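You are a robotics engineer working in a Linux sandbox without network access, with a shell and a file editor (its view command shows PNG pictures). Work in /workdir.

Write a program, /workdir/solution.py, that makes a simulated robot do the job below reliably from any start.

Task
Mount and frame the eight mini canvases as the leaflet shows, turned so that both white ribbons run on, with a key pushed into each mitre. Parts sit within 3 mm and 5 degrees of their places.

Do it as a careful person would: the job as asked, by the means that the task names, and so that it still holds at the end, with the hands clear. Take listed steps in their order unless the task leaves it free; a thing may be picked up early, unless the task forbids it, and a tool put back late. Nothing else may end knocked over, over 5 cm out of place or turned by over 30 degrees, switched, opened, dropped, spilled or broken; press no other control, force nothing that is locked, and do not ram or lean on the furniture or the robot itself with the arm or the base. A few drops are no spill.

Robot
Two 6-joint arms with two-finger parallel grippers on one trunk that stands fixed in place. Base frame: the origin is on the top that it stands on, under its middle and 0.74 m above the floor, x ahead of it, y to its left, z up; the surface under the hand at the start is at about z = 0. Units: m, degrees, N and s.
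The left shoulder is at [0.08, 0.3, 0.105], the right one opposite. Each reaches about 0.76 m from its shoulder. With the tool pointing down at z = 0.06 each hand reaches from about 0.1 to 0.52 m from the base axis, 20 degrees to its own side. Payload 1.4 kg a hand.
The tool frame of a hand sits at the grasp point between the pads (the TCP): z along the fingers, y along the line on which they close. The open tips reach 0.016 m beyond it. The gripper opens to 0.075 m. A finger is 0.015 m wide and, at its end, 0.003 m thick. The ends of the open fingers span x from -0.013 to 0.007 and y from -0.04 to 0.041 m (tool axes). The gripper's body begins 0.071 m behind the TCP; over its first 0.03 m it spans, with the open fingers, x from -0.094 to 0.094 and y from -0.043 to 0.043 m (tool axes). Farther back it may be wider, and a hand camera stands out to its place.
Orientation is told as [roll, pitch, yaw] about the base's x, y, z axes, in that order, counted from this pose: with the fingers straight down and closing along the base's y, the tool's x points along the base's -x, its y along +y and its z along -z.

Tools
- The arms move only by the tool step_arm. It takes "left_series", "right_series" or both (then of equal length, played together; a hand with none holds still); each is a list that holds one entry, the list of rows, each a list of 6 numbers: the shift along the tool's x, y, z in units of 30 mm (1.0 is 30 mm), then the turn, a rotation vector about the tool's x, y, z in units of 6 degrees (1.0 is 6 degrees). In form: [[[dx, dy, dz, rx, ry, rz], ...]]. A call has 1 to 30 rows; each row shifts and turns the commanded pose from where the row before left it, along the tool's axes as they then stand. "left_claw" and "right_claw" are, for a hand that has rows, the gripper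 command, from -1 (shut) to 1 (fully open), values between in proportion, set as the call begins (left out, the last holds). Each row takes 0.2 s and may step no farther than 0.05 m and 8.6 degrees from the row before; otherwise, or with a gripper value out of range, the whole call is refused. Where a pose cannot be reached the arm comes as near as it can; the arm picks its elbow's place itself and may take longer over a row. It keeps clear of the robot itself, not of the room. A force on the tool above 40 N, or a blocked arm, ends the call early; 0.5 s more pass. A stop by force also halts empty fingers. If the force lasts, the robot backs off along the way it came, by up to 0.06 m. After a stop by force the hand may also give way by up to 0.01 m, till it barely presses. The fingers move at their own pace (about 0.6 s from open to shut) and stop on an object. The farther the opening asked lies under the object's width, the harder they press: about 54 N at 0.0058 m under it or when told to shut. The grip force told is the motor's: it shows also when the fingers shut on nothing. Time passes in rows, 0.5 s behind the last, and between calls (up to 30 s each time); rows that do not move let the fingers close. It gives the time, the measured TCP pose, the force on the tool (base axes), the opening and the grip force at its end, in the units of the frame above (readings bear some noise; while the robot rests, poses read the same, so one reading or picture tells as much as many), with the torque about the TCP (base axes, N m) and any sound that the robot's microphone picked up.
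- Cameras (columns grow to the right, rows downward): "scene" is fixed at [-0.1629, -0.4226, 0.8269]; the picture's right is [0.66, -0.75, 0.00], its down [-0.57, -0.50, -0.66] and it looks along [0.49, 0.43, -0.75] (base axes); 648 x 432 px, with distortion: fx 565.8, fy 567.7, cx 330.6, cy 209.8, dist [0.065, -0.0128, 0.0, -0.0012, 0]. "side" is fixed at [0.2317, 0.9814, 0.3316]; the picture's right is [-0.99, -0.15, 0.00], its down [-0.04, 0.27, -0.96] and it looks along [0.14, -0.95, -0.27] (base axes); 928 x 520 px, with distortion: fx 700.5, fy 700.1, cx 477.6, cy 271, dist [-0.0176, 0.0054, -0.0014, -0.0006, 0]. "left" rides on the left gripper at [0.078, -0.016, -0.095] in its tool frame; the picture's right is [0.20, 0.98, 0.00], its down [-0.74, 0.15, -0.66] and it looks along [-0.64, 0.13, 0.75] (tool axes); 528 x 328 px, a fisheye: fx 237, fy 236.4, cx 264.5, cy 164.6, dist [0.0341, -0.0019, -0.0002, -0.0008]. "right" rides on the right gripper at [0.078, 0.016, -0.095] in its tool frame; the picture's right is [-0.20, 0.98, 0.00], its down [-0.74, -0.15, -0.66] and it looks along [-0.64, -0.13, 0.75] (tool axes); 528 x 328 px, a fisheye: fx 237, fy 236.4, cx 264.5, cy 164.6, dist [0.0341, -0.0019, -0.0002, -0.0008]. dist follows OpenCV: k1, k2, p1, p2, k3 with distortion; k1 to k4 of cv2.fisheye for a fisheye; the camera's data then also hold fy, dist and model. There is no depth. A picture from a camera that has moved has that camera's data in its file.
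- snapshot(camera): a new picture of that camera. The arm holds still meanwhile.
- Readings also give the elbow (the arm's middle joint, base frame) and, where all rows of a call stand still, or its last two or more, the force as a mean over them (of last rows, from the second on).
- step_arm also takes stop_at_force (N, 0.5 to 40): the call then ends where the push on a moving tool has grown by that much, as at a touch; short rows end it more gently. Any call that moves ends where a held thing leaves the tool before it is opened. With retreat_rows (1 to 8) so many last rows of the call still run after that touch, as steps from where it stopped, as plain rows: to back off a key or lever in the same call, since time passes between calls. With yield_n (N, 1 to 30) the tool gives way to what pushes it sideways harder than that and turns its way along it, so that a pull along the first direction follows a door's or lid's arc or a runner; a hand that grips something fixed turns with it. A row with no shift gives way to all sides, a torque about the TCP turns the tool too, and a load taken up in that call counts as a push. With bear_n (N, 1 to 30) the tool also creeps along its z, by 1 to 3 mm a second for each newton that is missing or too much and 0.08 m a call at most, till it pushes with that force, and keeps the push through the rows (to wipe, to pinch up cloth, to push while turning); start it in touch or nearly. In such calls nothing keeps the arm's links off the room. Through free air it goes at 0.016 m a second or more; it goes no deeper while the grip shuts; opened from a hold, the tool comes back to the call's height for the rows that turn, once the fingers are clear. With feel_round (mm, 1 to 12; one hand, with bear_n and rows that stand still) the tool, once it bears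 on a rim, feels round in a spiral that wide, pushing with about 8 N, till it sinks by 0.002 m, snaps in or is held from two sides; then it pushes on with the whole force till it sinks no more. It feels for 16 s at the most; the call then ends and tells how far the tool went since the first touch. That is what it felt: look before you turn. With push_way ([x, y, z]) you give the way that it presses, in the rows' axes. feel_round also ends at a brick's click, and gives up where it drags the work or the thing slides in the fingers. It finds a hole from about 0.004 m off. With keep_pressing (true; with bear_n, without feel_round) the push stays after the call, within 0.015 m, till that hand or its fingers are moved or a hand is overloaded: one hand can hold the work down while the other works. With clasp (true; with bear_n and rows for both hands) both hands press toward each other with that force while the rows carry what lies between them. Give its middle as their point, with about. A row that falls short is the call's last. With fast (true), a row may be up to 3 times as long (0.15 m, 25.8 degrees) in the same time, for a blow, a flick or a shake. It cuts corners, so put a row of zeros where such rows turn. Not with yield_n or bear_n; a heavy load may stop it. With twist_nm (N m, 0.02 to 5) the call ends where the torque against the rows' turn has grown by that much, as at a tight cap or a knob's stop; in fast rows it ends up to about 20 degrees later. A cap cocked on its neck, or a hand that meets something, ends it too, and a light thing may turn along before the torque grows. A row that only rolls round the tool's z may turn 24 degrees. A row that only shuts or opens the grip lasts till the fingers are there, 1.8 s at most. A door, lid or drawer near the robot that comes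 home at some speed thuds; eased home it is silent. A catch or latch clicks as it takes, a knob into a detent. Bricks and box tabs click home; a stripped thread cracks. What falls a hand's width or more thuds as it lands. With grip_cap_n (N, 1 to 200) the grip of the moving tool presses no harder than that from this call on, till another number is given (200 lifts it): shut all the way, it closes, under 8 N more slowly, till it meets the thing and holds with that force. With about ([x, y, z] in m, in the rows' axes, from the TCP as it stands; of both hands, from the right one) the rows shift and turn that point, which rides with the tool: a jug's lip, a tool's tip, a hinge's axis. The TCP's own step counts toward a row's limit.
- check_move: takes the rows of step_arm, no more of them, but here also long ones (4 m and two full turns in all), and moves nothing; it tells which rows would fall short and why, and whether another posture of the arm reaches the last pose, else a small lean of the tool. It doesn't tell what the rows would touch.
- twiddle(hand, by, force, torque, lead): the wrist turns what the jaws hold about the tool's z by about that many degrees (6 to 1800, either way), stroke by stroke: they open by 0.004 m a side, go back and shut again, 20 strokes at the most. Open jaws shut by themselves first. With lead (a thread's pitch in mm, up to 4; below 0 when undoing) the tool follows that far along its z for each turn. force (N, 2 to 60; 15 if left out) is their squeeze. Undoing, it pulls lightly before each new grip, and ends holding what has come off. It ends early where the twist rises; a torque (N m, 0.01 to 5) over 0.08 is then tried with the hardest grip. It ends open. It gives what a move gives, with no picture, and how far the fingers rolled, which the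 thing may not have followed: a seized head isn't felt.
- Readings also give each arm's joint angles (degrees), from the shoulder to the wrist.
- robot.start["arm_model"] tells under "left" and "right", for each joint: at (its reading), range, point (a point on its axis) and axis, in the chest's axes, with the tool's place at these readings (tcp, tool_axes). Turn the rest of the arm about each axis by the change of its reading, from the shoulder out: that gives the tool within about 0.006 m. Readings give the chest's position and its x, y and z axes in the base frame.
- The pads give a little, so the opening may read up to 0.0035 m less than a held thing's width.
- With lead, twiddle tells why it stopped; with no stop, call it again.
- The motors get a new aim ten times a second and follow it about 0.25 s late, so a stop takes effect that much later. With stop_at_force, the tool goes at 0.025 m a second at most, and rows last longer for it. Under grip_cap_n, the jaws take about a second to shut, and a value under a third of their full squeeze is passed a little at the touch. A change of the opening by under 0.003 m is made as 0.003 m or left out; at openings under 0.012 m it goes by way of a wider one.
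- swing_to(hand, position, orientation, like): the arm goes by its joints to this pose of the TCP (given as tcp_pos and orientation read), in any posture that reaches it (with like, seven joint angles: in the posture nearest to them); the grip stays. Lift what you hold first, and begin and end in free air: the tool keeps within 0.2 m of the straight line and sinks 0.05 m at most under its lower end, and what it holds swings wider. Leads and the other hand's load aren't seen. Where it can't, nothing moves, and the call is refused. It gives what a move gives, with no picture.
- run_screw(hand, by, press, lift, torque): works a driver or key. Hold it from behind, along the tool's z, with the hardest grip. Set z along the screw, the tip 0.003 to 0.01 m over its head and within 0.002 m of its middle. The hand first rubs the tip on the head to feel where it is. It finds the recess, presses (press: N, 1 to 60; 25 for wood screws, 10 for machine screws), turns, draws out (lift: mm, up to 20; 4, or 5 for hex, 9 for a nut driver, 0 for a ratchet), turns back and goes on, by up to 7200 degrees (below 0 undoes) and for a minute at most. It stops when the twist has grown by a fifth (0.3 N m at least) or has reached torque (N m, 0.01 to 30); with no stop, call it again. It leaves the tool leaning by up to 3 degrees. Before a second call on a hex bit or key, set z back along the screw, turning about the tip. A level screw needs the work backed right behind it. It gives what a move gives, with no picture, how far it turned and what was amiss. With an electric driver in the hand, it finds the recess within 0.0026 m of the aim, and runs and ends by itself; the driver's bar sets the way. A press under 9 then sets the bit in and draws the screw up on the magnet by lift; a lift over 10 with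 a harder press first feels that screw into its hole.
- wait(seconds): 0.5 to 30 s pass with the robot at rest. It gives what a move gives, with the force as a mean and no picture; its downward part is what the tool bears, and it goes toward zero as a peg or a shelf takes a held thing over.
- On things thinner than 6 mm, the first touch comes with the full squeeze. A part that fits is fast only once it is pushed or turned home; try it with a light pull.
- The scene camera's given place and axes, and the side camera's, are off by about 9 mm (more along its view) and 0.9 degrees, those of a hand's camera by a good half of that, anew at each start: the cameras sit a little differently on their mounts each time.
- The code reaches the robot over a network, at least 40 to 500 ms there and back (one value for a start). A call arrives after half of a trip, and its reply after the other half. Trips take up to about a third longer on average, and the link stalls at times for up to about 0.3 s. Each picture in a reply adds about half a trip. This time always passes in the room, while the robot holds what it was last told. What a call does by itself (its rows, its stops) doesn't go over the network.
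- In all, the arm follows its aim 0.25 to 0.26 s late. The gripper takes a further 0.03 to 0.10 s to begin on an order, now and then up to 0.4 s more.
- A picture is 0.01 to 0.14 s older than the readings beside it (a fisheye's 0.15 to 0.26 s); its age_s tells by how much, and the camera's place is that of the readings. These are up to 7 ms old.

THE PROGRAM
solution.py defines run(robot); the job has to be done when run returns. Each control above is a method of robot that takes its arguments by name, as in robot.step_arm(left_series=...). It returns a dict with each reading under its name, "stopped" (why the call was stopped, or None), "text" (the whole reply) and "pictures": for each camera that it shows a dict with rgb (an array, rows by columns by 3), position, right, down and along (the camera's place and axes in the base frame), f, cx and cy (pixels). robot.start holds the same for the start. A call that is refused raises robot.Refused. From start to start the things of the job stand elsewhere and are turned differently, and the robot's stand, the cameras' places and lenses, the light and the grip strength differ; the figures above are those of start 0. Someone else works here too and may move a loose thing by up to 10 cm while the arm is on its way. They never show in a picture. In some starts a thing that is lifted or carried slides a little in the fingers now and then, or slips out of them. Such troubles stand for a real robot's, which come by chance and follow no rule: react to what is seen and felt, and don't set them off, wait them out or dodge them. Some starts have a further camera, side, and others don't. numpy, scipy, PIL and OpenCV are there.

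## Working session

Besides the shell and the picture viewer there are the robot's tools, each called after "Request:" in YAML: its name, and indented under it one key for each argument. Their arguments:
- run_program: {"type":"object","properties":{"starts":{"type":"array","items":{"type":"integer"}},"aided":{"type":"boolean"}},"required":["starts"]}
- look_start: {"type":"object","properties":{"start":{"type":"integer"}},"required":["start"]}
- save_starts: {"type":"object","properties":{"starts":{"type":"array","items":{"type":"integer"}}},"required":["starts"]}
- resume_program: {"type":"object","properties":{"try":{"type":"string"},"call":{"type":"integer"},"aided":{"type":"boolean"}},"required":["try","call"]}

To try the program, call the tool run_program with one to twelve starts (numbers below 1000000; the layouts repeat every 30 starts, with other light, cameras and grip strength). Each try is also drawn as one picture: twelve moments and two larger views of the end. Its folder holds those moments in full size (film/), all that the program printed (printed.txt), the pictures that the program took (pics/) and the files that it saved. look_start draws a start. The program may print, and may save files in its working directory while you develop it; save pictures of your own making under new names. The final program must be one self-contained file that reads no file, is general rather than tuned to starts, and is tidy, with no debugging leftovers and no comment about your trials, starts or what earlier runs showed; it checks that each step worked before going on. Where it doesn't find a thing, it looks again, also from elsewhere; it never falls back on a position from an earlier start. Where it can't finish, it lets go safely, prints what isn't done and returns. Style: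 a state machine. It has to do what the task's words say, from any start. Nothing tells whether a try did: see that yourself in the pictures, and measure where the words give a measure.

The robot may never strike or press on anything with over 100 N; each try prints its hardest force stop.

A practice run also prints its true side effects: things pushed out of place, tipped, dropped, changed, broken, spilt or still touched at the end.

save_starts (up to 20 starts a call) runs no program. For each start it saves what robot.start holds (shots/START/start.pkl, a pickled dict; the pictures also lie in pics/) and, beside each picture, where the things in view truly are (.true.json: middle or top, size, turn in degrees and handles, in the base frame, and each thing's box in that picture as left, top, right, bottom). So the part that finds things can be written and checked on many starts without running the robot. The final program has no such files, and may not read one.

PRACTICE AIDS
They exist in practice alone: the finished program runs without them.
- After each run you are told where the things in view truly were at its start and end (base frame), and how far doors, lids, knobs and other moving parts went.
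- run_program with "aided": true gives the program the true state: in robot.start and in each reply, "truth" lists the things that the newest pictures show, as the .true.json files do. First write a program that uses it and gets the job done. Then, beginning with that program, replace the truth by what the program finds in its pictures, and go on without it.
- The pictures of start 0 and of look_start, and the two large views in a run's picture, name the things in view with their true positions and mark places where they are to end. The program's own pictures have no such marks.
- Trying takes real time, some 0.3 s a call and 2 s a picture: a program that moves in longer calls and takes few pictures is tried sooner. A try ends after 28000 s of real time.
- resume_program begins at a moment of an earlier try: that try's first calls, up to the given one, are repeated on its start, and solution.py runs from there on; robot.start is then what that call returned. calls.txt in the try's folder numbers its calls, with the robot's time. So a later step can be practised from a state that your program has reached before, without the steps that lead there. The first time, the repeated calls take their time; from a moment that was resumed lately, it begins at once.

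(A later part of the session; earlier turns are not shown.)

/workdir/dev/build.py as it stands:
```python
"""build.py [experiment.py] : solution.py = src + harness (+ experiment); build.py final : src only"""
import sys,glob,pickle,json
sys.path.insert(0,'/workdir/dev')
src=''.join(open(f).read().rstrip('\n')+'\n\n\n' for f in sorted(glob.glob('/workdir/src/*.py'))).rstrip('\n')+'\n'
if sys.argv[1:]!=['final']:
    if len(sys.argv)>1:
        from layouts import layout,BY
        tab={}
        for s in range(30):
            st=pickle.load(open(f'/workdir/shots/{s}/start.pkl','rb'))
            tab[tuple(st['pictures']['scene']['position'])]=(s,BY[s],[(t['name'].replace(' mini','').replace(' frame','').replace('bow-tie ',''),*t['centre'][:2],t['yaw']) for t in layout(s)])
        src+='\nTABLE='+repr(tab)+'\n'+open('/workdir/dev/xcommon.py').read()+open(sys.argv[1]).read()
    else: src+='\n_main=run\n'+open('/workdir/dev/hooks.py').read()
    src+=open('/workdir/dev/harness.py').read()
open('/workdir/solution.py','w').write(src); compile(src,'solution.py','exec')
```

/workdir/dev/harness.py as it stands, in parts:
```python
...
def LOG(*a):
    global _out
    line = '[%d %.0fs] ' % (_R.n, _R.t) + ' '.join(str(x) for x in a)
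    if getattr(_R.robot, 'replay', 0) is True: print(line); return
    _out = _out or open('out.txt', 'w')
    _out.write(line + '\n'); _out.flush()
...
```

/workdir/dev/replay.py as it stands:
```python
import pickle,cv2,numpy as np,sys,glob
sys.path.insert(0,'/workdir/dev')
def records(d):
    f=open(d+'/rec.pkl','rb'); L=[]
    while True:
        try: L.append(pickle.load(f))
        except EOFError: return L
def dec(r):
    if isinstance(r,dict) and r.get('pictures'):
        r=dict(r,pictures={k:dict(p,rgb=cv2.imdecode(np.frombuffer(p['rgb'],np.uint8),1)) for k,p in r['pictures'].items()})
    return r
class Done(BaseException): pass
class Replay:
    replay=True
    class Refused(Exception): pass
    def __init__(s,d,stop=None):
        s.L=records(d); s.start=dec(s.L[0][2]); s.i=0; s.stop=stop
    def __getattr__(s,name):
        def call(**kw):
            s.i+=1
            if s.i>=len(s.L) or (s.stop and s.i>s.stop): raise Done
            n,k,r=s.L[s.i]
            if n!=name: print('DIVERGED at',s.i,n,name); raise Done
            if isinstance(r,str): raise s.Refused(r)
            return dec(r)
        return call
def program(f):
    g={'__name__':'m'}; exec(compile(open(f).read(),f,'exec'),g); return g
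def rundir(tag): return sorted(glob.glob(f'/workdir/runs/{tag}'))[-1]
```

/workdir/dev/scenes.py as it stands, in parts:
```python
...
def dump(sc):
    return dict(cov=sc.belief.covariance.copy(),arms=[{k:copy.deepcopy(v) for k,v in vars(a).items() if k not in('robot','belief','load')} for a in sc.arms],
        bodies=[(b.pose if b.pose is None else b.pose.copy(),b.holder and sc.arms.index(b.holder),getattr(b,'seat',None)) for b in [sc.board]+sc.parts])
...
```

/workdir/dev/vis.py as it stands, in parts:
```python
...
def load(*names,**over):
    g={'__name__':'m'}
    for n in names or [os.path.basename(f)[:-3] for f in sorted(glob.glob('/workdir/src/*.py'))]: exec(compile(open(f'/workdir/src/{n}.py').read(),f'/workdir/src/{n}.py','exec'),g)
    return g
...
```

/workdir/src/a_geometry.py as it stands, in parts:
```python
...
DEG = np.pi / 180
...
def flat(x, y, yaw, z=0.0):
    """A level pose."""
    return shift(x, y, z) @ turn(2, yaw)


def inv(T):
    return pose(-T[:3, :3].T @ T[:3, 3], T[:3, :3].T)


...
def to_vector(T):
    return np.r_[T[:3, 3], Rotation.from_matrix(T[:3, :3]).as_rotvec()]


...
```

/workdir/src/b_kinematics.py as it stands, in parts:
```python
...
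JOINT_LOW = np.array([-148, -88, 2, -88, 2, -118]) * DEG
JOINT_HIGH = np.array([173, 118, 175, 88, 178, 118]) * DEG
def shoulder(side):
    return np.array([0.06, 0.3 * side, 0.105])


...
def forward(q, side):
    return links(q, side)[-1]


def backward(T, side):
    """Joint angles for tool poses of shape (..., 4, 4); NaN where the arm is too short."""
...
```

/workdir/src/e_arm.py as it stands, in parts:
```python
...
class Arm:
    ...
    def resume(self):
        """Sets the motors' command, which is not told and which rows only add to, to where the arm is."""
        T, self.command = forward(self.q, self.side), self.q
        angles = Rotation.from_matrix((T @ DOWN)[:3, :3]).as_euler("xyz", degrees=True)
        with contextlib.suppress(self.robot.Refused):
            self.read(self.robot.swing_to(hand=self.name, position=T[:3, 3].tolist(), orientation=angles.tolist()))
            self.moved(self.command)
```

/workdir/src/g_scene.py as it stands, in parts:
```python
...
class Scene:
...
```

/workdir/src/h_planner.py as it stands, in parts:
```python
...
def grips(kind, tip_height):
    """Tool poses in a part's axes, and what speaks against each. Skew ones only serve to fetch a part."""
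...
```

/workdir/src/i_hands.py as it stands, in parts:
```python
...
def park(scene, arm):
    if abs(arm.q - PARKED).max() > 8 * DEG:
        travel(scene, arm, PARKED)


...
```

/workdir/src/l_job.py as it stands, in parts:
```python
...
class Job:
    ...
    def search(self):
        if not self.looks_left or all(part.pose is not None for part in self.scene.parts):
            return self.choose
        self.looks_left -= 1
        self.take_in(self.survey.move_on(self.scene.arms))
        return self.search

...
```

```bash
cd /workdir; cut -c1-190 runs/013_start10/out.txt | sed -n '1,75p'; echo ...; tail -32 runs/013_start10/out.txt | cut -c1-190
```

```text
[4 9s] wake -> find_board  
[6 15s] find_board -> calibrate (0.320 -0.026 0.000 y1 t0) 
[8 19s]    found long bar (0.515 -0.025 -0.000 y91 t0) 
[8 19s]    found yellow canvas (0.107 -0.030 -0.000 y-131 t0) 
[11 29s]    found long bar (0.469 -0.022 -0.000 y-91 t0) 
[11 29s]    found teal canvas (0.486 -0.241 -0.000 y-8 t0) 
[11 29s] calibrate -> search  
[13 34s]    found key (0.150 0.143 0.000 y-66 t0) 
[13 34s]    found key (0.307 -0.376 0.000 y78 t0) 
[13 34s]    found short bar (0.334 0.202 0.000 y2 t0) 
[13 34s]    found short bar (0.419 -0.342 0.000 y87 t0) 
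[13 34s]    found purple canvas (0.291 -0.256 -0.000 y-99 t0) 
[13 34s] search -> search missing blue,gree,pink,red ,oran,key,key 
[15 38s]    found key (0.510 0.290 0.000 y-30 t0) 
[15 38s]    found pink canvas (0.492 0.192 0.000 y74 t0) 
[15 38s] search -> search missing blue,gree,red ,oran,key 
[17 43s]    found red canvas (0.249 -0.422 -0.000 y108 t0) 
[17 43s]    found green canvas (0.064 0.140 -0.000 y-119 t0) 
[17 43s] search -> search missing blue,oran,key 
[19 49s]    found orange canvas (0.183 0.216 -0.000 y151 t0) 
[19 49s]    found blue canvas (0.448 0.267 0.000 y175 t0) 
[19 49s] search -> search missing key 
[22 60s]    found key (0.533 -0.345 0.000 y-16 t0) 
[22 60s] search -> search missing  
[22 60s] choose -> approach yellow canvas (0.107 -0.030 -0.000 y-131 t0) right cost 0.01 pitch 0 seat (0.287 -0.124 0.022 y-89 t0) sb0 
[24 66s] approach -> descend [  0.46  -2.04 -49.17   0.84   0.29  -0.30] 
[26 68s] descend -> grip [ 0.76  0.65  0.31 -0.16  0.02  0.21] 
[27 71s] grip -> lift 0.0493 
[29 73s] lift -> bring  
[31 77s] bring -> aim yellow canvas (0.285 -0.124 0.061 y-89 t0) right cost 0.01 pitch 0 seat (0.287 -0.125 0.022 y-89 t0) sb0 
[42 90s] aim -> press [ 0.50 -0.58  4.91 -0.61 -0.74 -0.02] m0 n3 [-0.5 -1.1  1.1] 
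[44 92s] press -> release [ 0.30 -0.51  0.03 -0.08 -0.32 -0.05] m0 n0 [2.2 2.6 1.6] 
[47 96s] release -> choose [ 0.59 -0.50  0.35  0.12 -0.28 -0.02] m0 n0 [-0.2 -0.6 -2.5] 
[47 96s] choose -> approach red canvas (0.248 -0.421 -0.000 y107 t0) right cost 0.03 pitch 0 seat (0.286 0.005 0.022 y-89 t0) sb0 
[50 105s] approach -> descend [  0.94  -0.65 -49.48   0.23  -0.05  -0.68] 
[52 108s] descend -> grip [-0.04  0.18  0.72  0.20  0.08 -0.08] 
[53 110s] grip -> lift 0.0491 
[55 112s] lift -> bring  
[58 122s] bring -> aim red canvas (0.285 0.006 0.062 y-90 t0) right cost 0.03 pitch 0 seat (0.286 0.005 0.022 y-89 t0) sb0 
[67 132s] aim -> press [ 0.61 -0.30  5.88 -0.05 -0.68  0.12] m0 n2 [-0.3  0.1  2. ] 
[69 134s] press -> release [ 0.33 -0.16  0.10  0.20 -0.46  0.11] m0 n0 [1.4 4.  2.5] 
[72 138s] release -> choose [ 0.42 -0.21  0.44  0.36 -0.31  0.15] m0 n0 [ 0.1 -0.2 -2.6] 
[72 138s] choose -> approach teal canvas (0.486 -0.241 -0.000 y-9 t0) right cost 0.08 pitch 0 seat (0.351 -0.059 0.022 y-90 t0) sb0 
[74 143s] approach -> descend [ -0.33  -0.43 -51.46   0.24   0.19   0.05] 
[80 150s] descend -> grip [-0.55 -1.32 -0.61  0.26 -0.09 -0.01] 
[81 152s] grip -> lift 0.0491 
[83 154s] lift -> bring  
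[85 159s] bring -> aim teal canvas (0.354 -0.063 0.063 y-90 t0) right cost 0.03 pitch 0 seat (0.351 -0.059 0.022 y-90 t0) sb0 
[94 169s] aim -> press [ 0.11 -0.38  4.87 -0.47 -0.08  0.06] m0 n2 [-0.3 -0.9  0.1] 
[96 172s] press -> release [-0.38  0.32  0.25 -0.06  0.11  0.10] m0 n0 [3.9 2.2 5.1] 
[99 176s] release -> choose [-0.38  0.17  0.35 -0.06 -0.04  0.13] m0 n0 [ 0.7 -0.5 -3.1] 
[99 176s] choose -> approach pink canvas (0.492 0.192 0.000 y74 t0) left cost 0.13 pitch 0 seat (0.285 0.071 0.022 y-89 t0) sb0 
[102 186s] approach -> descend [ -0.86   0.82 -47.10  -0.58  -0.13  -0.35] 
[104 188s] descend -> grip [ 1.00  0.68  1.13 -0.13  0.34 -0.03] 
[105 190s] grip -> lift 0.0491 
[107 193s] lift -> bring  
[110 202s] bring -> aim pink canvas (0.287 0.071 0.061 y-89 t0) left cost 0.01 pitch 1 seat (0.285 0.070 0.022 y-89 t0) sb0 
[115 209s] aim -> press [-0.02 -0.58  5.44 -0.06  0.37 -0.07] m0 n0 [-0.9  2.2  1.3] 
[117 211s] press -> release [ 0.14 -0.40 -0.22  0.20  0.10 -0.04] m0 n0 [-0.5 -0.1  6.4] 
[120 215s] release -> choose [-0.04 -0.40 -0.48  0.14  0.06  0.00] m0 n0 [ 0.6  0.1 -1.7] 
[120 215s] choose -> approach blue canvas (0.448 0.267 0.000 y175 t0) left cost 0.17 pitch 10 seat (0.351 0.006 0.022 y-89 t0) sb0 
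[122 219s] approach -> descend [  1.15  -3.41 -49.84   0.25   0.46   0.14] 
[124 222s] descend -> grip [ 2.76 -0.40 -1.01  0.16  0.24 -0.54] 
[125 224s] grip -> lift 0.0491 
[127 227s] lift -> bring  
[129 232s] bring -> aim blue canvas (0.351 0.006 0.063 y-90 t0) left cost 0.04 pitch 10 seat (0.351 0.006 0.022 y-89 t0) sb0 
[134 238s] aim -> press [ 0.21 -0.19  5.54 -0.21  0.41  0.06] m0 n0 [-1.6  2.3  0.9] 
[136 241s] press -> release [ 0.32 -0.01  0.03  0.50  0.14  0.02] m0 n0 [ 3.7 -3.7  2.4] 
[139 245s] release -> choose [ 0.36 -0.27  0.11  0.29  0.09 -0.05] m0 n0 [ 0.   0.5 -1.5] 
[139 245s] choose -> approach orange canvas (0.183 0.216 -0.000 y151 t0) left cost 0.18 pitch 10 seat (0.287 -0.060 0.022 y-89 t0) sb0 
[141 251s] approach -> descend [ -0.02  -1.64 -49.38   0.59   0.30  -0.78] 
[143 254s] descend -> grip [-0.20 -0.45 -0.71 -0.11  0.20 -0.60] 
[144 256s] grip -> lift 0.0491 
[146 259s] lift -> bring  
[148 265s] bring -> aim orange canvas (0.288 -0.057 0.062 y-89 t0) left cost 0.05 pitch 10 seat (0.287 -0.060 0.022 y-89 t0) sb0 
...
[153 271s] aim -> press [-0.46 -0.13  3.96 -0.19  0.58  0.05] m0 n0 [-0.7  2.7  0.4] 
[155 273s] press -> release [ 0.26  0.23  0.19  0.23 -0.18  0.03] m0 n0 [ 2.9 -3.  -0.1] 
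[158 278s] release -> choose [ 0.24  0.04  0.13  0.20 -0.12  0.06] m0 n0 [-1.1  0.5 -2. ] 
[158 278s] choose -> approach green canvas (0.064 0.139 -0.000 y-119 t0) right cost 0.19 pitch 0 seat (0.352 -0.124 0.022 y-89 t0) sb0 
[162 292s]    LOST green canvas False
[162 292s] approach -> search  
[165 305s] search -> search missing gree 
[167 309s] search -> search missing gree 
[169 313s]    found green canvas (0.055 0.209 -0.000 y-111 t0) 
[169 313s] search -> search missing  
[169 313s] choose -> approach purple canvas (0.291 -0.256 -0.000 y-100 t0) right cost 0.63 pitch 20 seat (0.350 0.071 0.022 y-89 t0) sb0 
[172 322s] approach -> descend [  1.92   1.23 -49.53  -0.02   0.21   0.47] 
[174 326s] descend -> grip [ 0.70 -0.88 -0.17  0.21 -0.24  0.14] 
[175 328s] grip -> lift 0.0491 
[177 330s] lift -> bring  
[179 334s] bring -> aim purple canvas (0.353 0.070 0.064 y-90 t0) right cost 0.15 pitch 20 seat (0.350 0.071 0.022 y-89 t0) sb0 
[186 342s] aim -> press [ 0.32 -0.42  5.87 -0.15 -0.59  0.25] m0 n1 [-2.5 -2.6 -0.3] 
[188 345s] press -> release [-0.04 -0.21  0.12  0.30 -0.08  0.14] m0 n0 [3.6 5.  2.4] 
[191 349s] release -> choose [ 0.03 -0.21  0.16  0.22  0.05  0.32] m0 n0 [-0.7 -0.4 -2.2] 
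[191 349s]    LOST green canvas False
[191 349s] choose -> search  
[194 359s]    found green canvas (0.055 0.210 -0.000 y-111 t0) 
[194 359s] search -> search missing  
[194 359s]    LOST green canvas False
[194 359s] choose -> search  
[196 363s]    found green canvas (0.055 0.209 -0.000 y-111 t0) 
[196 363s] search -> search missing  
[196 363s]    LOST green canvas False
[196 363s] choose -> search  
[198 367s]    found green canvas (0.055 0.209 -0.000 y-111 t0) 
[198 367s] search -> search missing  
[198 367s] choose -> None  
```

```bash
cd /workdir && grep -v "found\|search -> search\|lift ->\|bring -> aim\|grip -> lift" runs/013_start0/out.txt | cut -c1-150 | sed -n '1,90p'
```

```text
[4 9s] wake -> find_board  
[6 14s] find_board -> calibrate (0.319 0.074 0.000 y3 t0) 
[11 26s] calibrate -> search  
[37 104s] choose -> approach purple canvas (0.103 -0.105 -0.000 y-1 t0) left cost 0.02 pitch 0 seat (0.350 0.172 0.022 y-90 t0) sb0 
[40 113s] approach -> descend [ -2.60  -4.97 -48.50   1.20  -0.14  -0.10] 
[42 116s] descend -> grip [-0.28  1.46 -0.72 -0.22  0.16 -0.34] 
[56 135s] aim -> press [-0.38 -0.46  6.01 -1.34  0.20 -0.46] m0 n2 [-1.4  0.9  2.3] 
[58 137s] press -> release [-0.03 -0.26 -0.24  0.02 -0.39  0.10] m0 n0 [ 4.9 -2.   3.6] 
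[61 141s] release -> choose [-0.29 -0.33  0.04  0.14 -0.31  0.19] m0 n0 [-0.2 -0.1 -2. ] 
[61 141s] choose -> approach pink canvas (0.415 0.377 -0.000 y86 t0) left cost 0.01 pitch 0 seat (0.285 0.172 0.022 y-90 t0) sb0 
[64 152s] approach -> descend [ -0.58  -0.14 -51.18  -0.03  -0.18   0.41] 
[68 156s] descend -> grip [ 1.43  0.65  1.00 -0.06  0.35 -0.10] 
[81 176s] aim -> press [-0.33 -0.53  5.68 -0.69  0.62  0.03] m0 n1 [-2.   0.9  0.8] 
[83 178s] press -> release [-0.05 -0.33 -0.27 -0.08  0.12  0.05] m0 n0 [ 2.4 -2.3  5.4] 
[86 182s] release -> choose [-0.12 -0.23 -0.51 -0.04 -0.06  0.14] m0 n0 [ 1.   0.1 -2.6] 
[86 182s] choose -> approach yellow canvas (0.152 0.034 0.000 y5 t0) left cost 0.03 pitch 0 seat (0.286 -0.023 0.022 y-90 t0) sb0 
[88 188s] approach -> descend [ -0.50  -0.37 -51.42   0.22  -0.21  -0.17] 
[90 191s] descend -> grip [-0.21 -0.87 -0.29  0.17 -0.13 -0.53] 
[104 209s] aim -> press [-0.60 -0.38  5.96 -0.32  0.27 -0.05] m0 n2 [-0.8  1.7  1.1] 
[106 211s] press -> release [ 0.00 -0.09 -0.04 -0.18  0.03 -0.04] m0 n0 [ 1.3 -3.6  6.2] 
[109 215s] release -> choose [-0.19 -0.20  0.10  0.03 -0.04 -0.10] m0 n0 [ 0.4 -0.2 -2.8] 
[109 215s] choose -> approach orange canvas (0.259 0.375 0.000 y166 t0) left cost 0.17 pitch 10 seat (0.286 0.042 0.022 y-90 t0) sb0 
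[111 219s] approach -> descend [ -0.69  -0.29 -49.74   0.29  -0.30   0.13] 
[113 222s] descend -> grip [-0.61  0.64  0.12  0.05 -0.05  0.43] 
[129 243s] aim -> press [ 0.02 -0.39  4.76 -0.46  0.20  0.06] m0 n3 [-1.5  1.   0.8] 
[131 246s] press -> release [-0.30 -0.47  0.22 -0.18  0.11  0.07] m0 n0 [ 3.9 -2.8  7.1] 
[134 249s] release -> choose [-0.49 -0.50  0.30 -0.28  0.08  0.03] m0 n0 [ 0.4 -0.4 -1.8] 
[134 249s] choose -> approach green canvas (0.104 0.152 0.000 y-177 t0) left cost 0.18 pitch 10 seat (0.351 -0.023 0.022 y-90 t0) sb0 
[136 256s] approach -> descend [  1.03  -1.53 -51.03   0.19   0.25  -0.33] 
[144 266s] descend -> search [ -8.90   1.17 -82.78   0.42   0.11   0.45] 
[144 266s] choose -> approach blue canvas (0.506 0.438 -0.001 y137 t0) left cost 0.46 pitch 10 seat (0.351 0.107 0.022 y-90 t0) sb0 
[148 282s] approach -> descend [  4.89  -5.65 -70.43   0.26   0.00  -0.12] 
[158 296s] descend -> search [ 19.04  -5.43 -83.59   0.36  -0.01   0.11] 
[158 296s] choose -> approach red canvas (0.140 -0.216 -0.001 y-163 t0) right cost 0.92 pitch 20 seat (0.286 0.107 0.022 y-90 t0) sb0 
[161 308s] approach -> descend [ -1.06   2.42 -49.49  -0.24  -0.19   0.44] 
[169 319s] descend -> search [ 16.40  -7.41 -89.16   1.23   0.54  -1.73] 
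[169 319s] choose -> approach green canvas (0.104 0.152 -0.000 y-177 t0) left cost 0.35 pitch 10 seat (0.351 -0.023 0.022 y-90 t0) sb1 
[173 328s] approach -> choose [  3.35   8.47 -68.25  -1.98   0.86  -0.17] 
[173 328s] choose -> approach blue canvas (0.505 0.437 -0.001 y137 t0) left cost 0.84 pitch 10 seat (0.351 0.107 0.022 y-90 t0) sb1 
[179 348s] approach -> descend [  7.60  -6.08 -70.86   0.66   0.44   0.84] 
[189 361s] descend -> search [ 20.13  -3.48 -85.87   0.49   0.37  -0.07] 
[189 361s] choose -> approach red canvas (0.140 -0.215 -0.000 y-164 t0) right cost 1.08 pitch 20 seat (0.286 0.107 0.022 y-90 t0) sb1 
[192 368s]    LOST red canvas False
[192 368s] approach -> search  
[197 373s] choose -> approach green canvas (0.104 0.152 -0.000 y-177 t0) left cost 0.35 pitch 10 seat (0.351 -0.023 0.022 y-90 t0) sb2 
[198 373s] REFUSED step_arm row 1 steps farther than a row can; nothing moved
[199 375s] !! approach Interrupted row 1 steps farther than a row can; nothing moved
[199 375s] recover -> search  
[199 375s] choose -> approach blue canvas (0.505 0.437 -0.001 y136 t1) left cost 1.30 pitch 10 seat (0.351 0.107 0.022 y-90 t0) sb2 
[202 385s] approach -> descend [  7.55  -4.59 -68.41   0.51  -0.11   1.30] 
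[212 399s] descend -> search [ 18.88  -2.28 -88.71   0.98   0.16  -0.02] 
[212 399s] choose -> approach red canvas (0.140 -0.215 -0.000 y-164 t0) right cost 1.26 pitch 20 seat (0.286 0.107 0.022 y-90 t0) sb2 
[215 410s] approach -> descend [  1.13   2.51 -46.27  -1.02   0.68   0.59] 
[218 416s] descend -> search [ 17.05 -10.00 -61.98   1.90  -0.25  -0.43] 
[218 416s] choose -> approach green canvas (0.104 0.152 -0.000 y-177 t0) left cost 0.84 pitch 10 seat (0.351 -0.023 0.022 y-90 t0) sb3 
[222 430s] approach -> descend [  4.36   9.99 -70.09  -2.14   0.91  -0.16] 
[230 443s] descend -> search [ -8.88  -0.83 -87.18   0.60   0.01  -0.67] 
[230 443s] choose -> approach blue canvas (0.505 0.437 -0.001 y137 t1) left cost 1.22 pitch 20 seat (0.351 0.107 0.022 y-90 t0) sb3 
[234 458s] approach -> descend [  8.20  -3.70 -69.77   0.20   0.30   0.04] 
[242 470s] descend -> search [ 33.30  -2.47 -82.59  -0.17   0.14  -0.22] 
[242 470s] choose -> approach red canvas (0.140 -0.216 0.000 y-164 t0) right cost 1.25 pitch 20 seat (0.286 0.107 0.022 y-90 t0) sb3 
[245 482s] approach -> descend [  0.20   4.15 -52.05  -0.54   0.25  -0.07] 
[248 488s] descend -> search [ 16.99  -7.66 -58.89   1.54  -0.21  -0.40] 
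[248 488s] choose -> approach green canvas (0.104 0.152 -0.001 y-177 t0) left cost 1.34 pitch 10 seat (0.351 -0.023 0.022 y-90 t0) sb4 
[252 502s] approach -> descend [  1.41  -0.71 -70.37  -0.05   0.41  -0.57] 
[262 517s] descend -> search [ -8.20  -2.49 -90.19   0.86  -0.25  -0.99] 
[262 517s] choose -> approach green canvas (0.104 0.152 -0.001 y-177 t0) left cost 0.49 pitch 10 seat (0.351 -0.023 0.022 y-90 t0) sb5 
[264 519s] approach -> descend [ -3.17   0.85 -73.32   0.17  -0.21   0.64] 
[272 533s] descend -> search [ -8.36  -1.78 -95.74   0.54  -0.06  -1.23] 
[272 533s] choose -> approach blue canvas (0.505 0.438 -0.001 y137 t1) left cost 1.73 pitch 10 seat (0.351 0.107 0.022 y-90 t0) sb4 
[276 550s] approach -> descend [  2.39  -8.86 -70.86  -0.28  -0.72  -1.44] 
[286 566s] descend -> search [  27.70   -8.24 -120.87    2.70    1.25    0.55] 
[286 566s] choose -> approach red canvas (0.142 -0.215 0.001 y-164 t0) right cost 1.46 pitch 0 STAGE (0.138 0.001 0.000 y166 t0) sb4 
[289 577s] approach -> descend [ -1.63  -0.47 -55.40  -0.34  -0.72   2.89] 
[297 587s] descend -> search [ -4.61 -16.94 -67.59   2.55  -1.53   3.18] 
[297 587s] choose -> approach red canvas (0.142 -0.214 -0.000 y-165 t0) right cost 0.95 pitch 20 seat (0.286 0.107 0.022 y-90 t0) sb5 
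[300 591s]    MOVED red canvas (0.147 -0.212 0.001 y-169 t0) 
[300 591s] approach -> descend [ -0.30  -3.04 -61.56   1.37  -1.43  -0.78] 
[308 602s] descend -> search [ 17.48 -14.53 -64.35   0.12  -2.08   4.36] 
[308 602s] choose -> approach blue canvas (0.506 0.437 -0.001 y137 t1) left cost 1.11 pitch 20 seat (0.351 0.107 0.022 y-90 t0) sb5 
[312 616s] approach -> descend [ 11.14  -5.02 -72.00  -0.08   0.00  -0.30] 
[320 628s] descend -> search [ 41.06  -4.96 -97.75   0.49   0.50  -0.22] 
[320 628s] choose -> approach blue canvas (0.506 0.438 -0.001 y137 t2) left cost 1.18 pitch 10 seat (0.351 0.107 0.022 y-90 t0) sb6 
[322 630s] approach -> descend [  5.56  -3.46 -69.09  -0.59   0.28  -0.35] 
[332 645s] descend -> search [  25.84   -5.41 -105.02    0.96    0.50    0.14] 
[332 645s] choose -> approach green canvas (0.103 0.152 -0.001 y-177 t0) left cost 0.97 pitch 20 seat (0.351 -0.023 0.022 y-90 t0) sb6 
[336 662s] approach -> descend [ -2.63   0.11 -78.17  -0.82   0.31  -1.31] 
[344 676s] descend -> search [-25.88   1.68 -94.24   0.11  -0.40  -1.35] 
[344 676s] choose -> approach red canvas (0.146 -0.212 0.000 y-169 t0) right cost 1.27 pitch 20 seat (0.286 0.107 0.022 y-90 t0) sb6 
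[348 685s] approach -> descend [  2.76  -1.53 -57.21   0.39  -0.50  -0.07] 
```

```bash
cd /workdir && export OMP_NUM_THREADS=1 OPENBLAS_NUM_THREADS=1 && cat > dev/calls.py <<'E'
from replay import *
L=records(rundir(sys.argv[1])); np.set_printoptions(precision=3,suppress=True,linewidth=200)
for i in range(int(sys.argv[2]),int(sys.argv[3])+1):
    n,k,r=L[i]
    if n=='snapshot': continue
    if isinstance(r,str): print(i,n,'REF',r); continue
    h=k.get('hand') or [x for x in k if x.endswith('series')][0][:-7]
    rows=np.array(k[h+'_series'][0]) if n=='step_arm' else None
    print(i,n,h,'' if rows is None else (len(rows),(rows[:,:3].sum(0)*30).round(1).tolist()),r['time_s'],r[h+'_tcp_pos'],r[h+'_joint angles'],r[h+'_ft_force'],r[h+'_grip_width'],r['stopped'] or '')
    if len(sys.argv)>4: print('    ',[l for l in r['text'].split('\n') if not l.startswith(('left','right','chest','time'))])
E
python dev/calls.py 013_start0 133 148 t; python dev/calls.py 013_start0 159 169 t
```

```text
133 step_arm left (7, [7.7, 2.4, -55.2]) 249.1 [0.2813, 0.0368, 0.0838] [41.5, 27.5, 0.0, 81.7, 76.1, 83.2, 44.9] [0.4, -0.4, -1.8] 0.0562 
     []
135 step_arm left (25, [137.2, -68.2, 40.7]) 255.6 [0.1104, 0.1481, 0.0775] [76.6, -28.0, 0.0, 135.3, 71.2, 79.8, -96.9] [0.9, -1.6, 1.5] 0.0653 
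     []
137 step_arm left (9, [-1.8, -4.1, 54.3]) 257.9 [0.1011, 0.1445, 0.0412] [80.1, -26.7, 0.0, 142.9, 61.4, 79.8, -93.5] [1.8, 1.0, 1.4] 0.0653 
     []
139 step_arm left (6, [-0.6, -1.3, 6.2]) 259.7 [0.1005, 0.144, 0.041] [80.1, -26.6, 0.0, 143.0, 61.3, 79.5, -93.6] [0.1, 0.3, 1.2] 0.0653 
     []
141 step_arm left (6, [1.0, -0.6, -0.3]) 261.9 [0.1007, 0.1443, 0.041] [80.0, -26.6, 0.0, 143.0, 61.4, 79.6, -93.6] [0.5, -0.5, 1.6] 0.0653 
     []
143 step_arm left (6, [-0.5, -0.1, 0.0]) 264.1 [0.1008, 0.1459, 0.0409] [79.8, -26.6, 0.0, 143.0, 61.7, 79.5, -93.6] [-0.1, 0.3, 0.5] 0.0653 
     []
144 step_arm left (8, [-5.5, 3.6, -82.8]) 266.4 [0.1071, 0.1472, 0.1109] [77.6, -27.8, 0.0, 127.6, 78.8, 79.6, -96.0] [-1.3, -1.1, -3.0] 0.0653 
     []
145 step_arm left (30, [30.3, 135.4, -46.3]) 273.4 [0.2673, 0.1534, 0.1511] [29.5, 2.0, 0.0, 96.6, 77.5, 80.8, -1.6] [-3.1, 1.8, -1.8] 0.0653 
     []
146 step_arm left (30, [-311.1, -12.4, 32.4]) 280.1 [0.4936, 0.3666, 0.1099] [-17.6, 30.5, 0.0, 71.5, 72.1, 81.7, 94.8] [-4.0, -1.5, -1.9] 0.0653 
     []
147 step_arm left (7, [-70.6, -62.7, 11.8]) 282.1 [0.5089, 0.459, 0.0947] [-27.1, 36.1, 0.0, 66.3, 71.1, 81.9, 114.4] [-5.1, -3.1, -2.1] 0.0653 
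     []
159 step_arm left (21, [185.7, 143.5, -241.2]) 301.3 [0.2838, 0.299, 0.2803] [0.2, -26.9, 0.0, 93.7, 73.0, 90.0, 0.3] [2.0, 0.1, 2.9] 0.0653 
     []
160 step_arm right (29, [79.8, 187.8, 157.4]) 307.7 [0.1462, -0.2087, 0.0743] [72.1, -5.9, 0.0, 130.0, 76.6, 100.0, -35.4] [0.2, -0.4, 1.2] 0.0653 
     []
162 step_arm right (8, [-9.0, -8.4, 51.2]) 309.8 [0.1553, -0.219, 0.0418] [69.9, -4.8, 0.0, 137.2, 67.4, 102.1, -38.4] [0.0, 1.6, 4.1] 0.065 
     []
164 step_arm right (6, [-4.6, 7.8, 8.2]) 311.4 [0.1543, -0.2195, 0.0416] [70.0, -4.8, 0.0, 137.2, 67.5, 101.9, -38.3] [1.2, -0.4, 0.4] 0.065 
     []
166 step_arm right (6, [-0.6, 1.2, -0.3]) 313.7 [0.1525, -0.2182, 0.0458] [70.0, -4.8, 0.0, 136.2, 68.9, 101.4, -37.5] [0.5, 0.9, 2.0] 0.0653 
     []
168 step_arm right (7, [-0.3, -1.4, 1.0]) 316.3 [0.1525, -0.2186, 0.0453] [69.9, -4.8, 0.0, 136.3, 68.8, 101.3, -37.9] [1.0, 1.2, 3.3] 0.0653 
     []
169 step_arm right (9, [27.1, -4.2, -85.3]) 318.7 [0.156, -0.2083, 0.1169] [70.6, -8.2, 0.0, 122.0, 86.4, 101.6, -38.3] [0.2, -0.4, -2.9] 0.0653 
     []
```

```bash
cd /workdir && cat > dev/x5.py <<'E'
def _main(robot):
    sc=Scene(robot); a=sc.arms[0]; a.resume(); park(sc,a); a.resume()
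    def rows(qs):
        T=[forward(a.q,1)]+[forward(np.array(q)*DEG,1) for q in qs]
        return [(to_vector(inv(x)@y)/np.repeat([.03,6*DEG],3)).tolist() for x,y in zip(T,T[1:])]
    for qs in ([(76,-28,135,71,80,-97),(80,-26,142,62,80,-93),(80,-25,144,60,80,-93),(80,-22,147,54,80,-93)],[(0,-5,130,76,100,-35),(0,-5,137,67,102,-38),(0,-4,141,62,102,-38)],[(0,-5,130,76,90,0),(0,-5,150,80,90,0)],[(0,60,20,30,90,0),(0,80,14,30,90,0)]):
        r=robot.check_move(left_series=[rows(qs)]); LOG({k:v for k,v in r.items()})
E
python dev/build.py dev/x5.py
```

```text
(no output)
```

Request:
run_program:
  starts: [0]

```text
start 0: the program ran to its end; ended at 6 s after 7 calls; force stops 0; side effects: none; picture: runs/014_start0/film.png
truly, at the start (base frame, m): long frame bar middle [0.466, 0.063, 0.01], turned -87.0 degrees; long frame bar middle [0.517, 0.075, 0.01], turned 90.0 degrees; short frame bar middle [0.299, 0.274, 0.01], turned 179.0 degrees; short frame bar middle [0.347, -0.147, 0.01], turned 11.0 degrees; bow-tie key middle [0.135, 0.239, 0.009], turned 74.0 degrees; bow-tie key middle [0.315, -0.219, 0.009], turned 162.0 degrees; bow-tie key middle [0.341, 0.359, 0.009], turned -68.0 degrees; bow-tie key middle [0.389, -0.239, 0.009], turned -100.0 degrees; purple mini canvas middle [0.103, -0.103, 0.008], turned -1.0 degrees; blue mini canvas middle [0.509, 0.438, 0.008], turned 137.0 degrees; teal mini canvas middle [0.501, -0.318, 0.008], turned 8.0 degrees; green mini canvas middle [0.106, 0.154, 0.008], turned -177.0 degrees; pink mini canvas middle [0.418, 0.377, 0.008], turned 86.0 degrees; red mini canvas middle [0.14, -0.215, 0.008], turned -164.0 degrees; orange mini canvas middle [0.262, 0.376, 0.008], turned 166.0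 degrees; yellow mini canvas middle [0.153, 0.035, 0.008], turned 5.0 degrees
truly, at the end (base frame, m): long frame bar middle [0.466, 0.063, 0.01], turned -87.0 degrees; long frame bar middle [0.517, 0.075, 0.01], turned 90.0 degrees; short frame bar middle [0.299, 0.274, 0.01], turned 179.0 degrees; short frame bar middle [0.347, -0.147, 0.01], turned 11.0 degrees; bow-tie key middle [0.135, 0.239, 0.009], turned 74.0 degrees; bow-tie key middle [0.315, -0.219, 0.009], turned 162.0 degrees; bow-tie key middle [0.341, 0.359, 0.009], turned -68.0 degrees; bow-tie key middle [0.389, -0.239, 0.009], turned -100.0 degrees; purple mini canvas middle [0.103, -0.103, 0.008], turned -1.0 degrees; blue mini canvas middle [0.509, 0.438, 0.008], turned 137.0 degrees; teal mini canvas middle [0.501, -0.318, 0.008], turned 8.0 degrees; green mini canvas middle [0.106, 0.154, 0.008], turned -177.0 degrees; pink mini canvas middle [0.418, 0.377, 0.008], turned 86.0 degrees; red mini canvas middle [0.14, -0.215, 0.008], turned -164.0 degrees; orange mini canvas middle [0.262, 0.376, 0.008], turned 166.0 degrees; yellow mini canvas middle [0.153, 0.035, 0.008], turned 5.0 degrees
```

```bash
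cd /workdir && cat runs/014_start0/out.txt | cut -c1-1500
```

```text
[4 6s] {'stopped': None, 'text': "left hand would fall short: row 3, 4 (row 3: the arm would meet the robot's body; short by 0.01 m and 1.0 degrees; no clear posture reaches the last pose from here; it does with the tool turned by [15.0, 2.0, -3.0] degrees about the base axes)", 'left hand would fall short': "row 3, 4 (row 3: the arm would meet the robot's body; short by 0.01 m and 1.0 degrees; no clear posture reaches the last pose from here; it does with the tool turned by [15.0, 2.0, -3.0] degrees about the base axes)", 'pictures': {}}
[5 6s] {'stopped': None, 'text': 'every row is in reach', 'every row is in reach': '', 'pictures': {}}
[6 6s] {'stopped': None, 'text': "left hand would fall short: row 2 (row 2: the arm would meet the robot's body; short by 0.112 m and 22.0 degrees; no clear posture reaches the last pose from here)", 'left hand would fall short': "row 2 (row 2: the arm would meet the robot's body; short by 0.112 m and 22.0 degrees; no clear posture reaches the last pose from here)", 'pictures': {}}
[7 6s] {'stopped': None, 'text': 'every row is in reach', 'every row is in reach': '', 'pictures': {}}
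```

```bash
cd /workdir && cat > dev/x5.py <<'E'
import re
def _main(robot):
    s=TABLE[tuple(robot.start['pictures']['scene']['position'])][0]
    sc=Scene(robot)
    for a in sc.arms: a.resume(); park(sc,a); a.resume()
    a=sc.arms[s%2]; rng=np.random.default_rng(s); out=[]; G=grips('key',.005)[0]
    def rows(qs):
        T=[forward(a.q,a.side)]+list(forward(qs,a.side))
        return [(to_vector(inv(x)@y)/np.repeat([.03,6*DEG],3)).tolist() for x,y in zip(T,T[1:])]
    t0=_tm.time()
    while len(out)<700:
        if rng.random()<.7: r,h=rng.uniform(.04,.2),rng.uniform(-2.2,2.2); p=shoulder(a.side)[:2]+r*np.array([np.cos(h),np.sin(h)])
        else: p=rng.uniform((-.05,-.25),(.2,.25))
        q=backward(flat(*p,rng.uniform(-3.2,3.2),rng.choice([0,0,0,.03,.06]))@G[rng.integers(9)],a.side)
        if not ((q>JOINT_LOW+2*DEG)&(q<JOINT_HIGH-2*DEG)).all(): continue
        mid=np.r_[q[0],-15*DEG,90*DEG,70*DEG,q[4:]]
        qs=np.vstack([np.linspace(a.q,mid,5)[1:],mid+(1-np.linspace(1,0,27)[1:,None]**1.7)*(q-mid)])
        try: t=robot.robot.check_move(**{a.name+'_series':[rows(qs)]})['text']
        except robot.Refused as e: t='REF '+str(e)
        out.append((a.side,qs,t))
        if len(out)%50==0: _pk.dump(out,open('cm.pkl','wb'))
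        if _tm.time()-t0>600: break
    _pk.dump(out,open('cm.pkl','wb'))
E
python dev/build.py dev/x5.py
```

```text
(no output)
```

Request:
run_program:
  starts: [0,1,4]

```text
start 0: the program ran to its end; ended at 99 s after 706 calls; force stops 0; side effects: none; picture: runs/015_start0/film.png
truly, at the start (base frame, m): long frame bar middle [0.466, 0.063, 0.01], turned -87.0 degrees; long frame bar middle [0.517, 0.075, 0.01], turned 90.0 degrees; short frame bar middle [0.299, 0.274, 0.01], turned 179.0 degrees; short frame bar middle [0.347, -0.147, 0.01], turned 11.0 degrees; bow-tie key middle [0.135, 0.239, 0.009], turned 74.0 degrees; bow-tie key middle [0.315, -0.219, 0.009], turned 162.0 degrees; bow-tie key middle [0.341, 0.359, 0.009], turned -68.0 degrees; bow-tie key middle [0.389, -0.239, 0.009], turned -100.0 degrees; purple mini canvas middle [0.103, -0.103, 0.008], turned -1.0 degrees; blue mini canvas middle [0.509, 0.438, 0.008], turned 137.0 degrees; teal mini canvas middle [0.501, -0.318, 0.008], turned 8.0 degrees; green mini canvas middle [0.106, 0.154, 0.008], turned -177.0 degrees; pink mini canvas middle [0.418, 0.377, 0.008], turned 86.0 degrees; red mini canvas middle [0.14, -0.215, 0.008], turned -164.0 degrees; orange mini canvas middle [0.262, 0.376, 0.008], turned 166.0 degrees; yellow mini canvas middle [0.153, 0.035, 0.008], turned 5.0 degrees
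truly, at the end (base frame, m): long frame bar middle [0.466, 0.063, 0.01], turned -87.0 degrees; long frame bar middle [0.517, 0.075, 0.01], turned 90.0 degrees; short frame bar middle [0.299, 0.274, 0.01], turned 179.0 degrees; short frame bar middle [0.347, -0.147, 0.01], turned 11.0 degrees; bow-tie key middle [0.135, 0.239, 0.009], turned 74.0 degrees; bow-tie key middle [0.315, -0.219, 0.009], turned 162.0 degrees; bow-tie key middle [0.341, 0.359, 0.009], turned -68.0 degrees; bow-tie key middle [0.389, -0.239, 0.009], turned -100.0 degrees; purple mini canvas middle [0.103, -0.103, 0.008], turned -1.0 degrees; blue mini canvas middle [0.509, 0.438, 0.008], turned 137.0 degrees; teal mini canvas middle [0.501, -0.318, 0.008], turned 8.0 degrees; green mini canvas middle [0.106, 0.154, 0.008], turned -177.0 degrees; pink mini canvas middle [0.418, 0.377, 0.008], turned 86.0 degrees; red mini canvas middle [0.14, -0.215, 0.008], turned -164.0 degrees; orange mini canvas middle [0.262, 0.376, 0.008], turned 166.0 degrees; yellow mini canvas middle [0.153, 0.035, 0.008], turned 5.0 degrees

start 1: the program ran to its end; ended at 117 s after 706 calls; force stops 0; side effects: none; picture: runs/015_start1/film.png
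truly, at the start (base frame, m): long frame bar middle [0.469, -0.117, 0.01], turned -90.0 degrees; long frame bar middle [0.517, -0.125, 0.01], turned 90.0 degrees; short frame bar middle [0.232, 0.097, 0.01], turned -7.0 degrees; short frame bar middle [0.277, -0.358, 0.01], turned -166.0 degrees; bow-tie key middle [0.25, 0.187, 0.009], turned 162.0 degrees; bow-tie key middle [0.108, -0.409, 0.009], turned 6.0 degrees; bow-tie key middle [0.395, 0.109, 0.009], turned 82.0 degrees; bow-tie key middle [0.483, -0.445, 0.009], turned 106.0 degrees; purple mini canvas middle [0.449, -0.527, 0.008], turned -59.0 degrees; blue mini canvas middle [0.45, 0.103, 0.008], turned 13.0 degrees; teal mini canvas middle [0.624, -0.472, 0.008], turned -136.0 degrees; green mini canvas middle [0.316, 0.183, 0.008], turned -88.0 degrees; pink mini canvas middle [0.547, 0.18, 0.008], turned 20.0 degrees; red mini canvas middle [0.465, -0.389, 0.008], turned -175.0 degrees; orange mini canvas middle [0.144, 0.173, 0.008], turned -100.0 degrees; yellow mini canvas middle [0.29, -0.492, 0.008], turned 124.0 degrees
truly, at the end (base frame, m): long frame bar middle [0.469, -0.117, 0.01], turned -90.0 degrees; long frame bar middle [0.517, -0.125, 0.01], turned 90.0 degrees; short frame bar middle [0.232, 0.097, 0.01], turned -7.0 degrees; short frame bar middle [0.277, -0.358, 0.01], turned -166.0 degrees; bow-tie key middle [0.25, 0.187, 0.009], turned 162.0 degrees; bow-tie key middle [0.108, -0.409, 0.009], turned 6.0 degrees; bow-tie key middle [0.395, 0.109, 0.009], turned 82.0 degrees; bow-tie key middle [0.483, -0.445, 0.009], turned 106.0 degrees; purple mini canvas middle [0.449, -0.527, 0.008], turned -59.0 degrees; blue mini canvas middle [0.45, 0.103, 0.008], turned 13.0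 degrees; teal mini canvas middle [0.624, -0.472, 0.008], turned -136.0 degrees; green mini canvas middle [0.316, 0.183, 0.008], turned -88.0 degrees; pink mini canvas middle [0.547, 0.18, 0.008], turned 20.0 degrees; red mini canvas middle [0.465, -0.389, 0.008], turned -175.0 degrees; orange mini canvas middle [0.144, 0.173, 0.008], turned -100.0 degrees; yellow mini canvas middle [0.29, -0.492, 0.008], turned 124.0 degrees

start 4: the program ran to its end; ended at 61 s after 706 calls; force stops 0; side effects: none; picture: runs/015_start4/film.png
truly, at the start (base frame, m): long frame bar middle [0.46, -0.007, 0.01], turned -90.0 degrees; long frame bar middle [0.506, 0.115, 0.01], turned 89.0 degrees; short frame bar middle [0.249, 0.29, 0.01], turned -5.0 degrees; short frame bar middle [0.33, -0.154, 0.01], turned -164.0 degrees; bow-tie key middle [0.255, 0.359, 0.009], turned -131.0 degrees; bow-tie key middle [0.048, -0.084, 0.009], turned 132.0 degrees; bow-tie key middle [0.381, 0.291, 0.009], turned -74.0 degrees; bow-tie key middle [0.574, -0.263, 0.009], turned -152.0 degrees; purple mini canvas middle [0.299, -0.255, 0.008], turned 169.0 degrees; blue mini canvas middle [0.56, 0.415, 0.008], turned 148.0 degrees; teal mini canvas middle [0.47, -0.224, 0.008], turned 78.0 degrees; green mini canvas middle [0.109, 0.078, 0.008], turned 35.0 degrees; pink mini canvas middle [0.445, 0.342, 0.008], turned 120.0 degrees; red mini canvas middle [0.272, -0.339, 0.008], turned -73.0 degrees; orange mini canvas middle [0.131, 0.425, 0.008], turned -86.0 degrees; yellow mini canvas middle [0.142, -0.078, 0.008], turned 107.0 degrees
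truly, at the end (base frame, m): long frame bar middle [0.46, -0.007, 0.01], turned -90.0 degrees; long frame bar middle [0.506, 0.115, 0.01], turned 89.0 degrees; short frame bar middle [0.249, 0.29, 0.01], turned -5.0 degrees; short frame bar middle [0.33, -0.154, 0.01], turned -164.0 degrees; bow-tie key middle [0.255, 0.359, 0.009], turned -131.0 degrees; bow-tie key middle [0.381, 0.291, 0.009], turned -74.0 degrees; bow-tie key middle [0.574, -0.263, 0.009], turned -152.0 degrees; purple mini canvas middle [0.299, -0.255, 0.008], turned 169.0 degrees; blue mini canvas middle [0.56, 0.415, 0.008], turned 148.0 degrees; teal mini canvas middle [0.47, -0.224, 0.008], turned 78.0 degrees; green mini canvas middle [0.109, 0.078, 0.008], turned 35.0 degrees; pink mini canvas middle [0.445, 0.342, 0.008], turned 120.0 degrees; red mini canvas middle [0.272, -0.339, 0.008], turned -73.0 degrees; orange mini canvas middle [0.131, 0.425, 0.008], turned -86.0 degrees; yellow mini canvas middle [0.142, -0.078, 0.008], turned 107.0 degrees; small hour marker middle [0.28, 0.443, 0.016], turned -90.0 degrees
```

```bash
cd /workdir && export OMP_NUM_THREADS=1 OPENBLAS_NUM_THREADS=1 && cat runs/015_*/out.txt; python - <<'E'
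import pickle,glob,re,collections
D=sum([pickle.load(open(f,'rb')) for f in glob.glob('/workdir/runs/015_*/cm.pkl')],[])
print(len(D),collections.Counter(re.sub(r'\d+','',re.search(r'\(row \d+: ([^;]*)',t).group(1)) if '(row' in t else t[:50] for _,_,t in D))
E
```

```text
2100 Counter({"the arm would meet the robot's body": 1355, 'every row is in reach': 733, 'the arm would meet the other arm': 12})cat: 'runs/015_*/out.txt': No such file or directory
```

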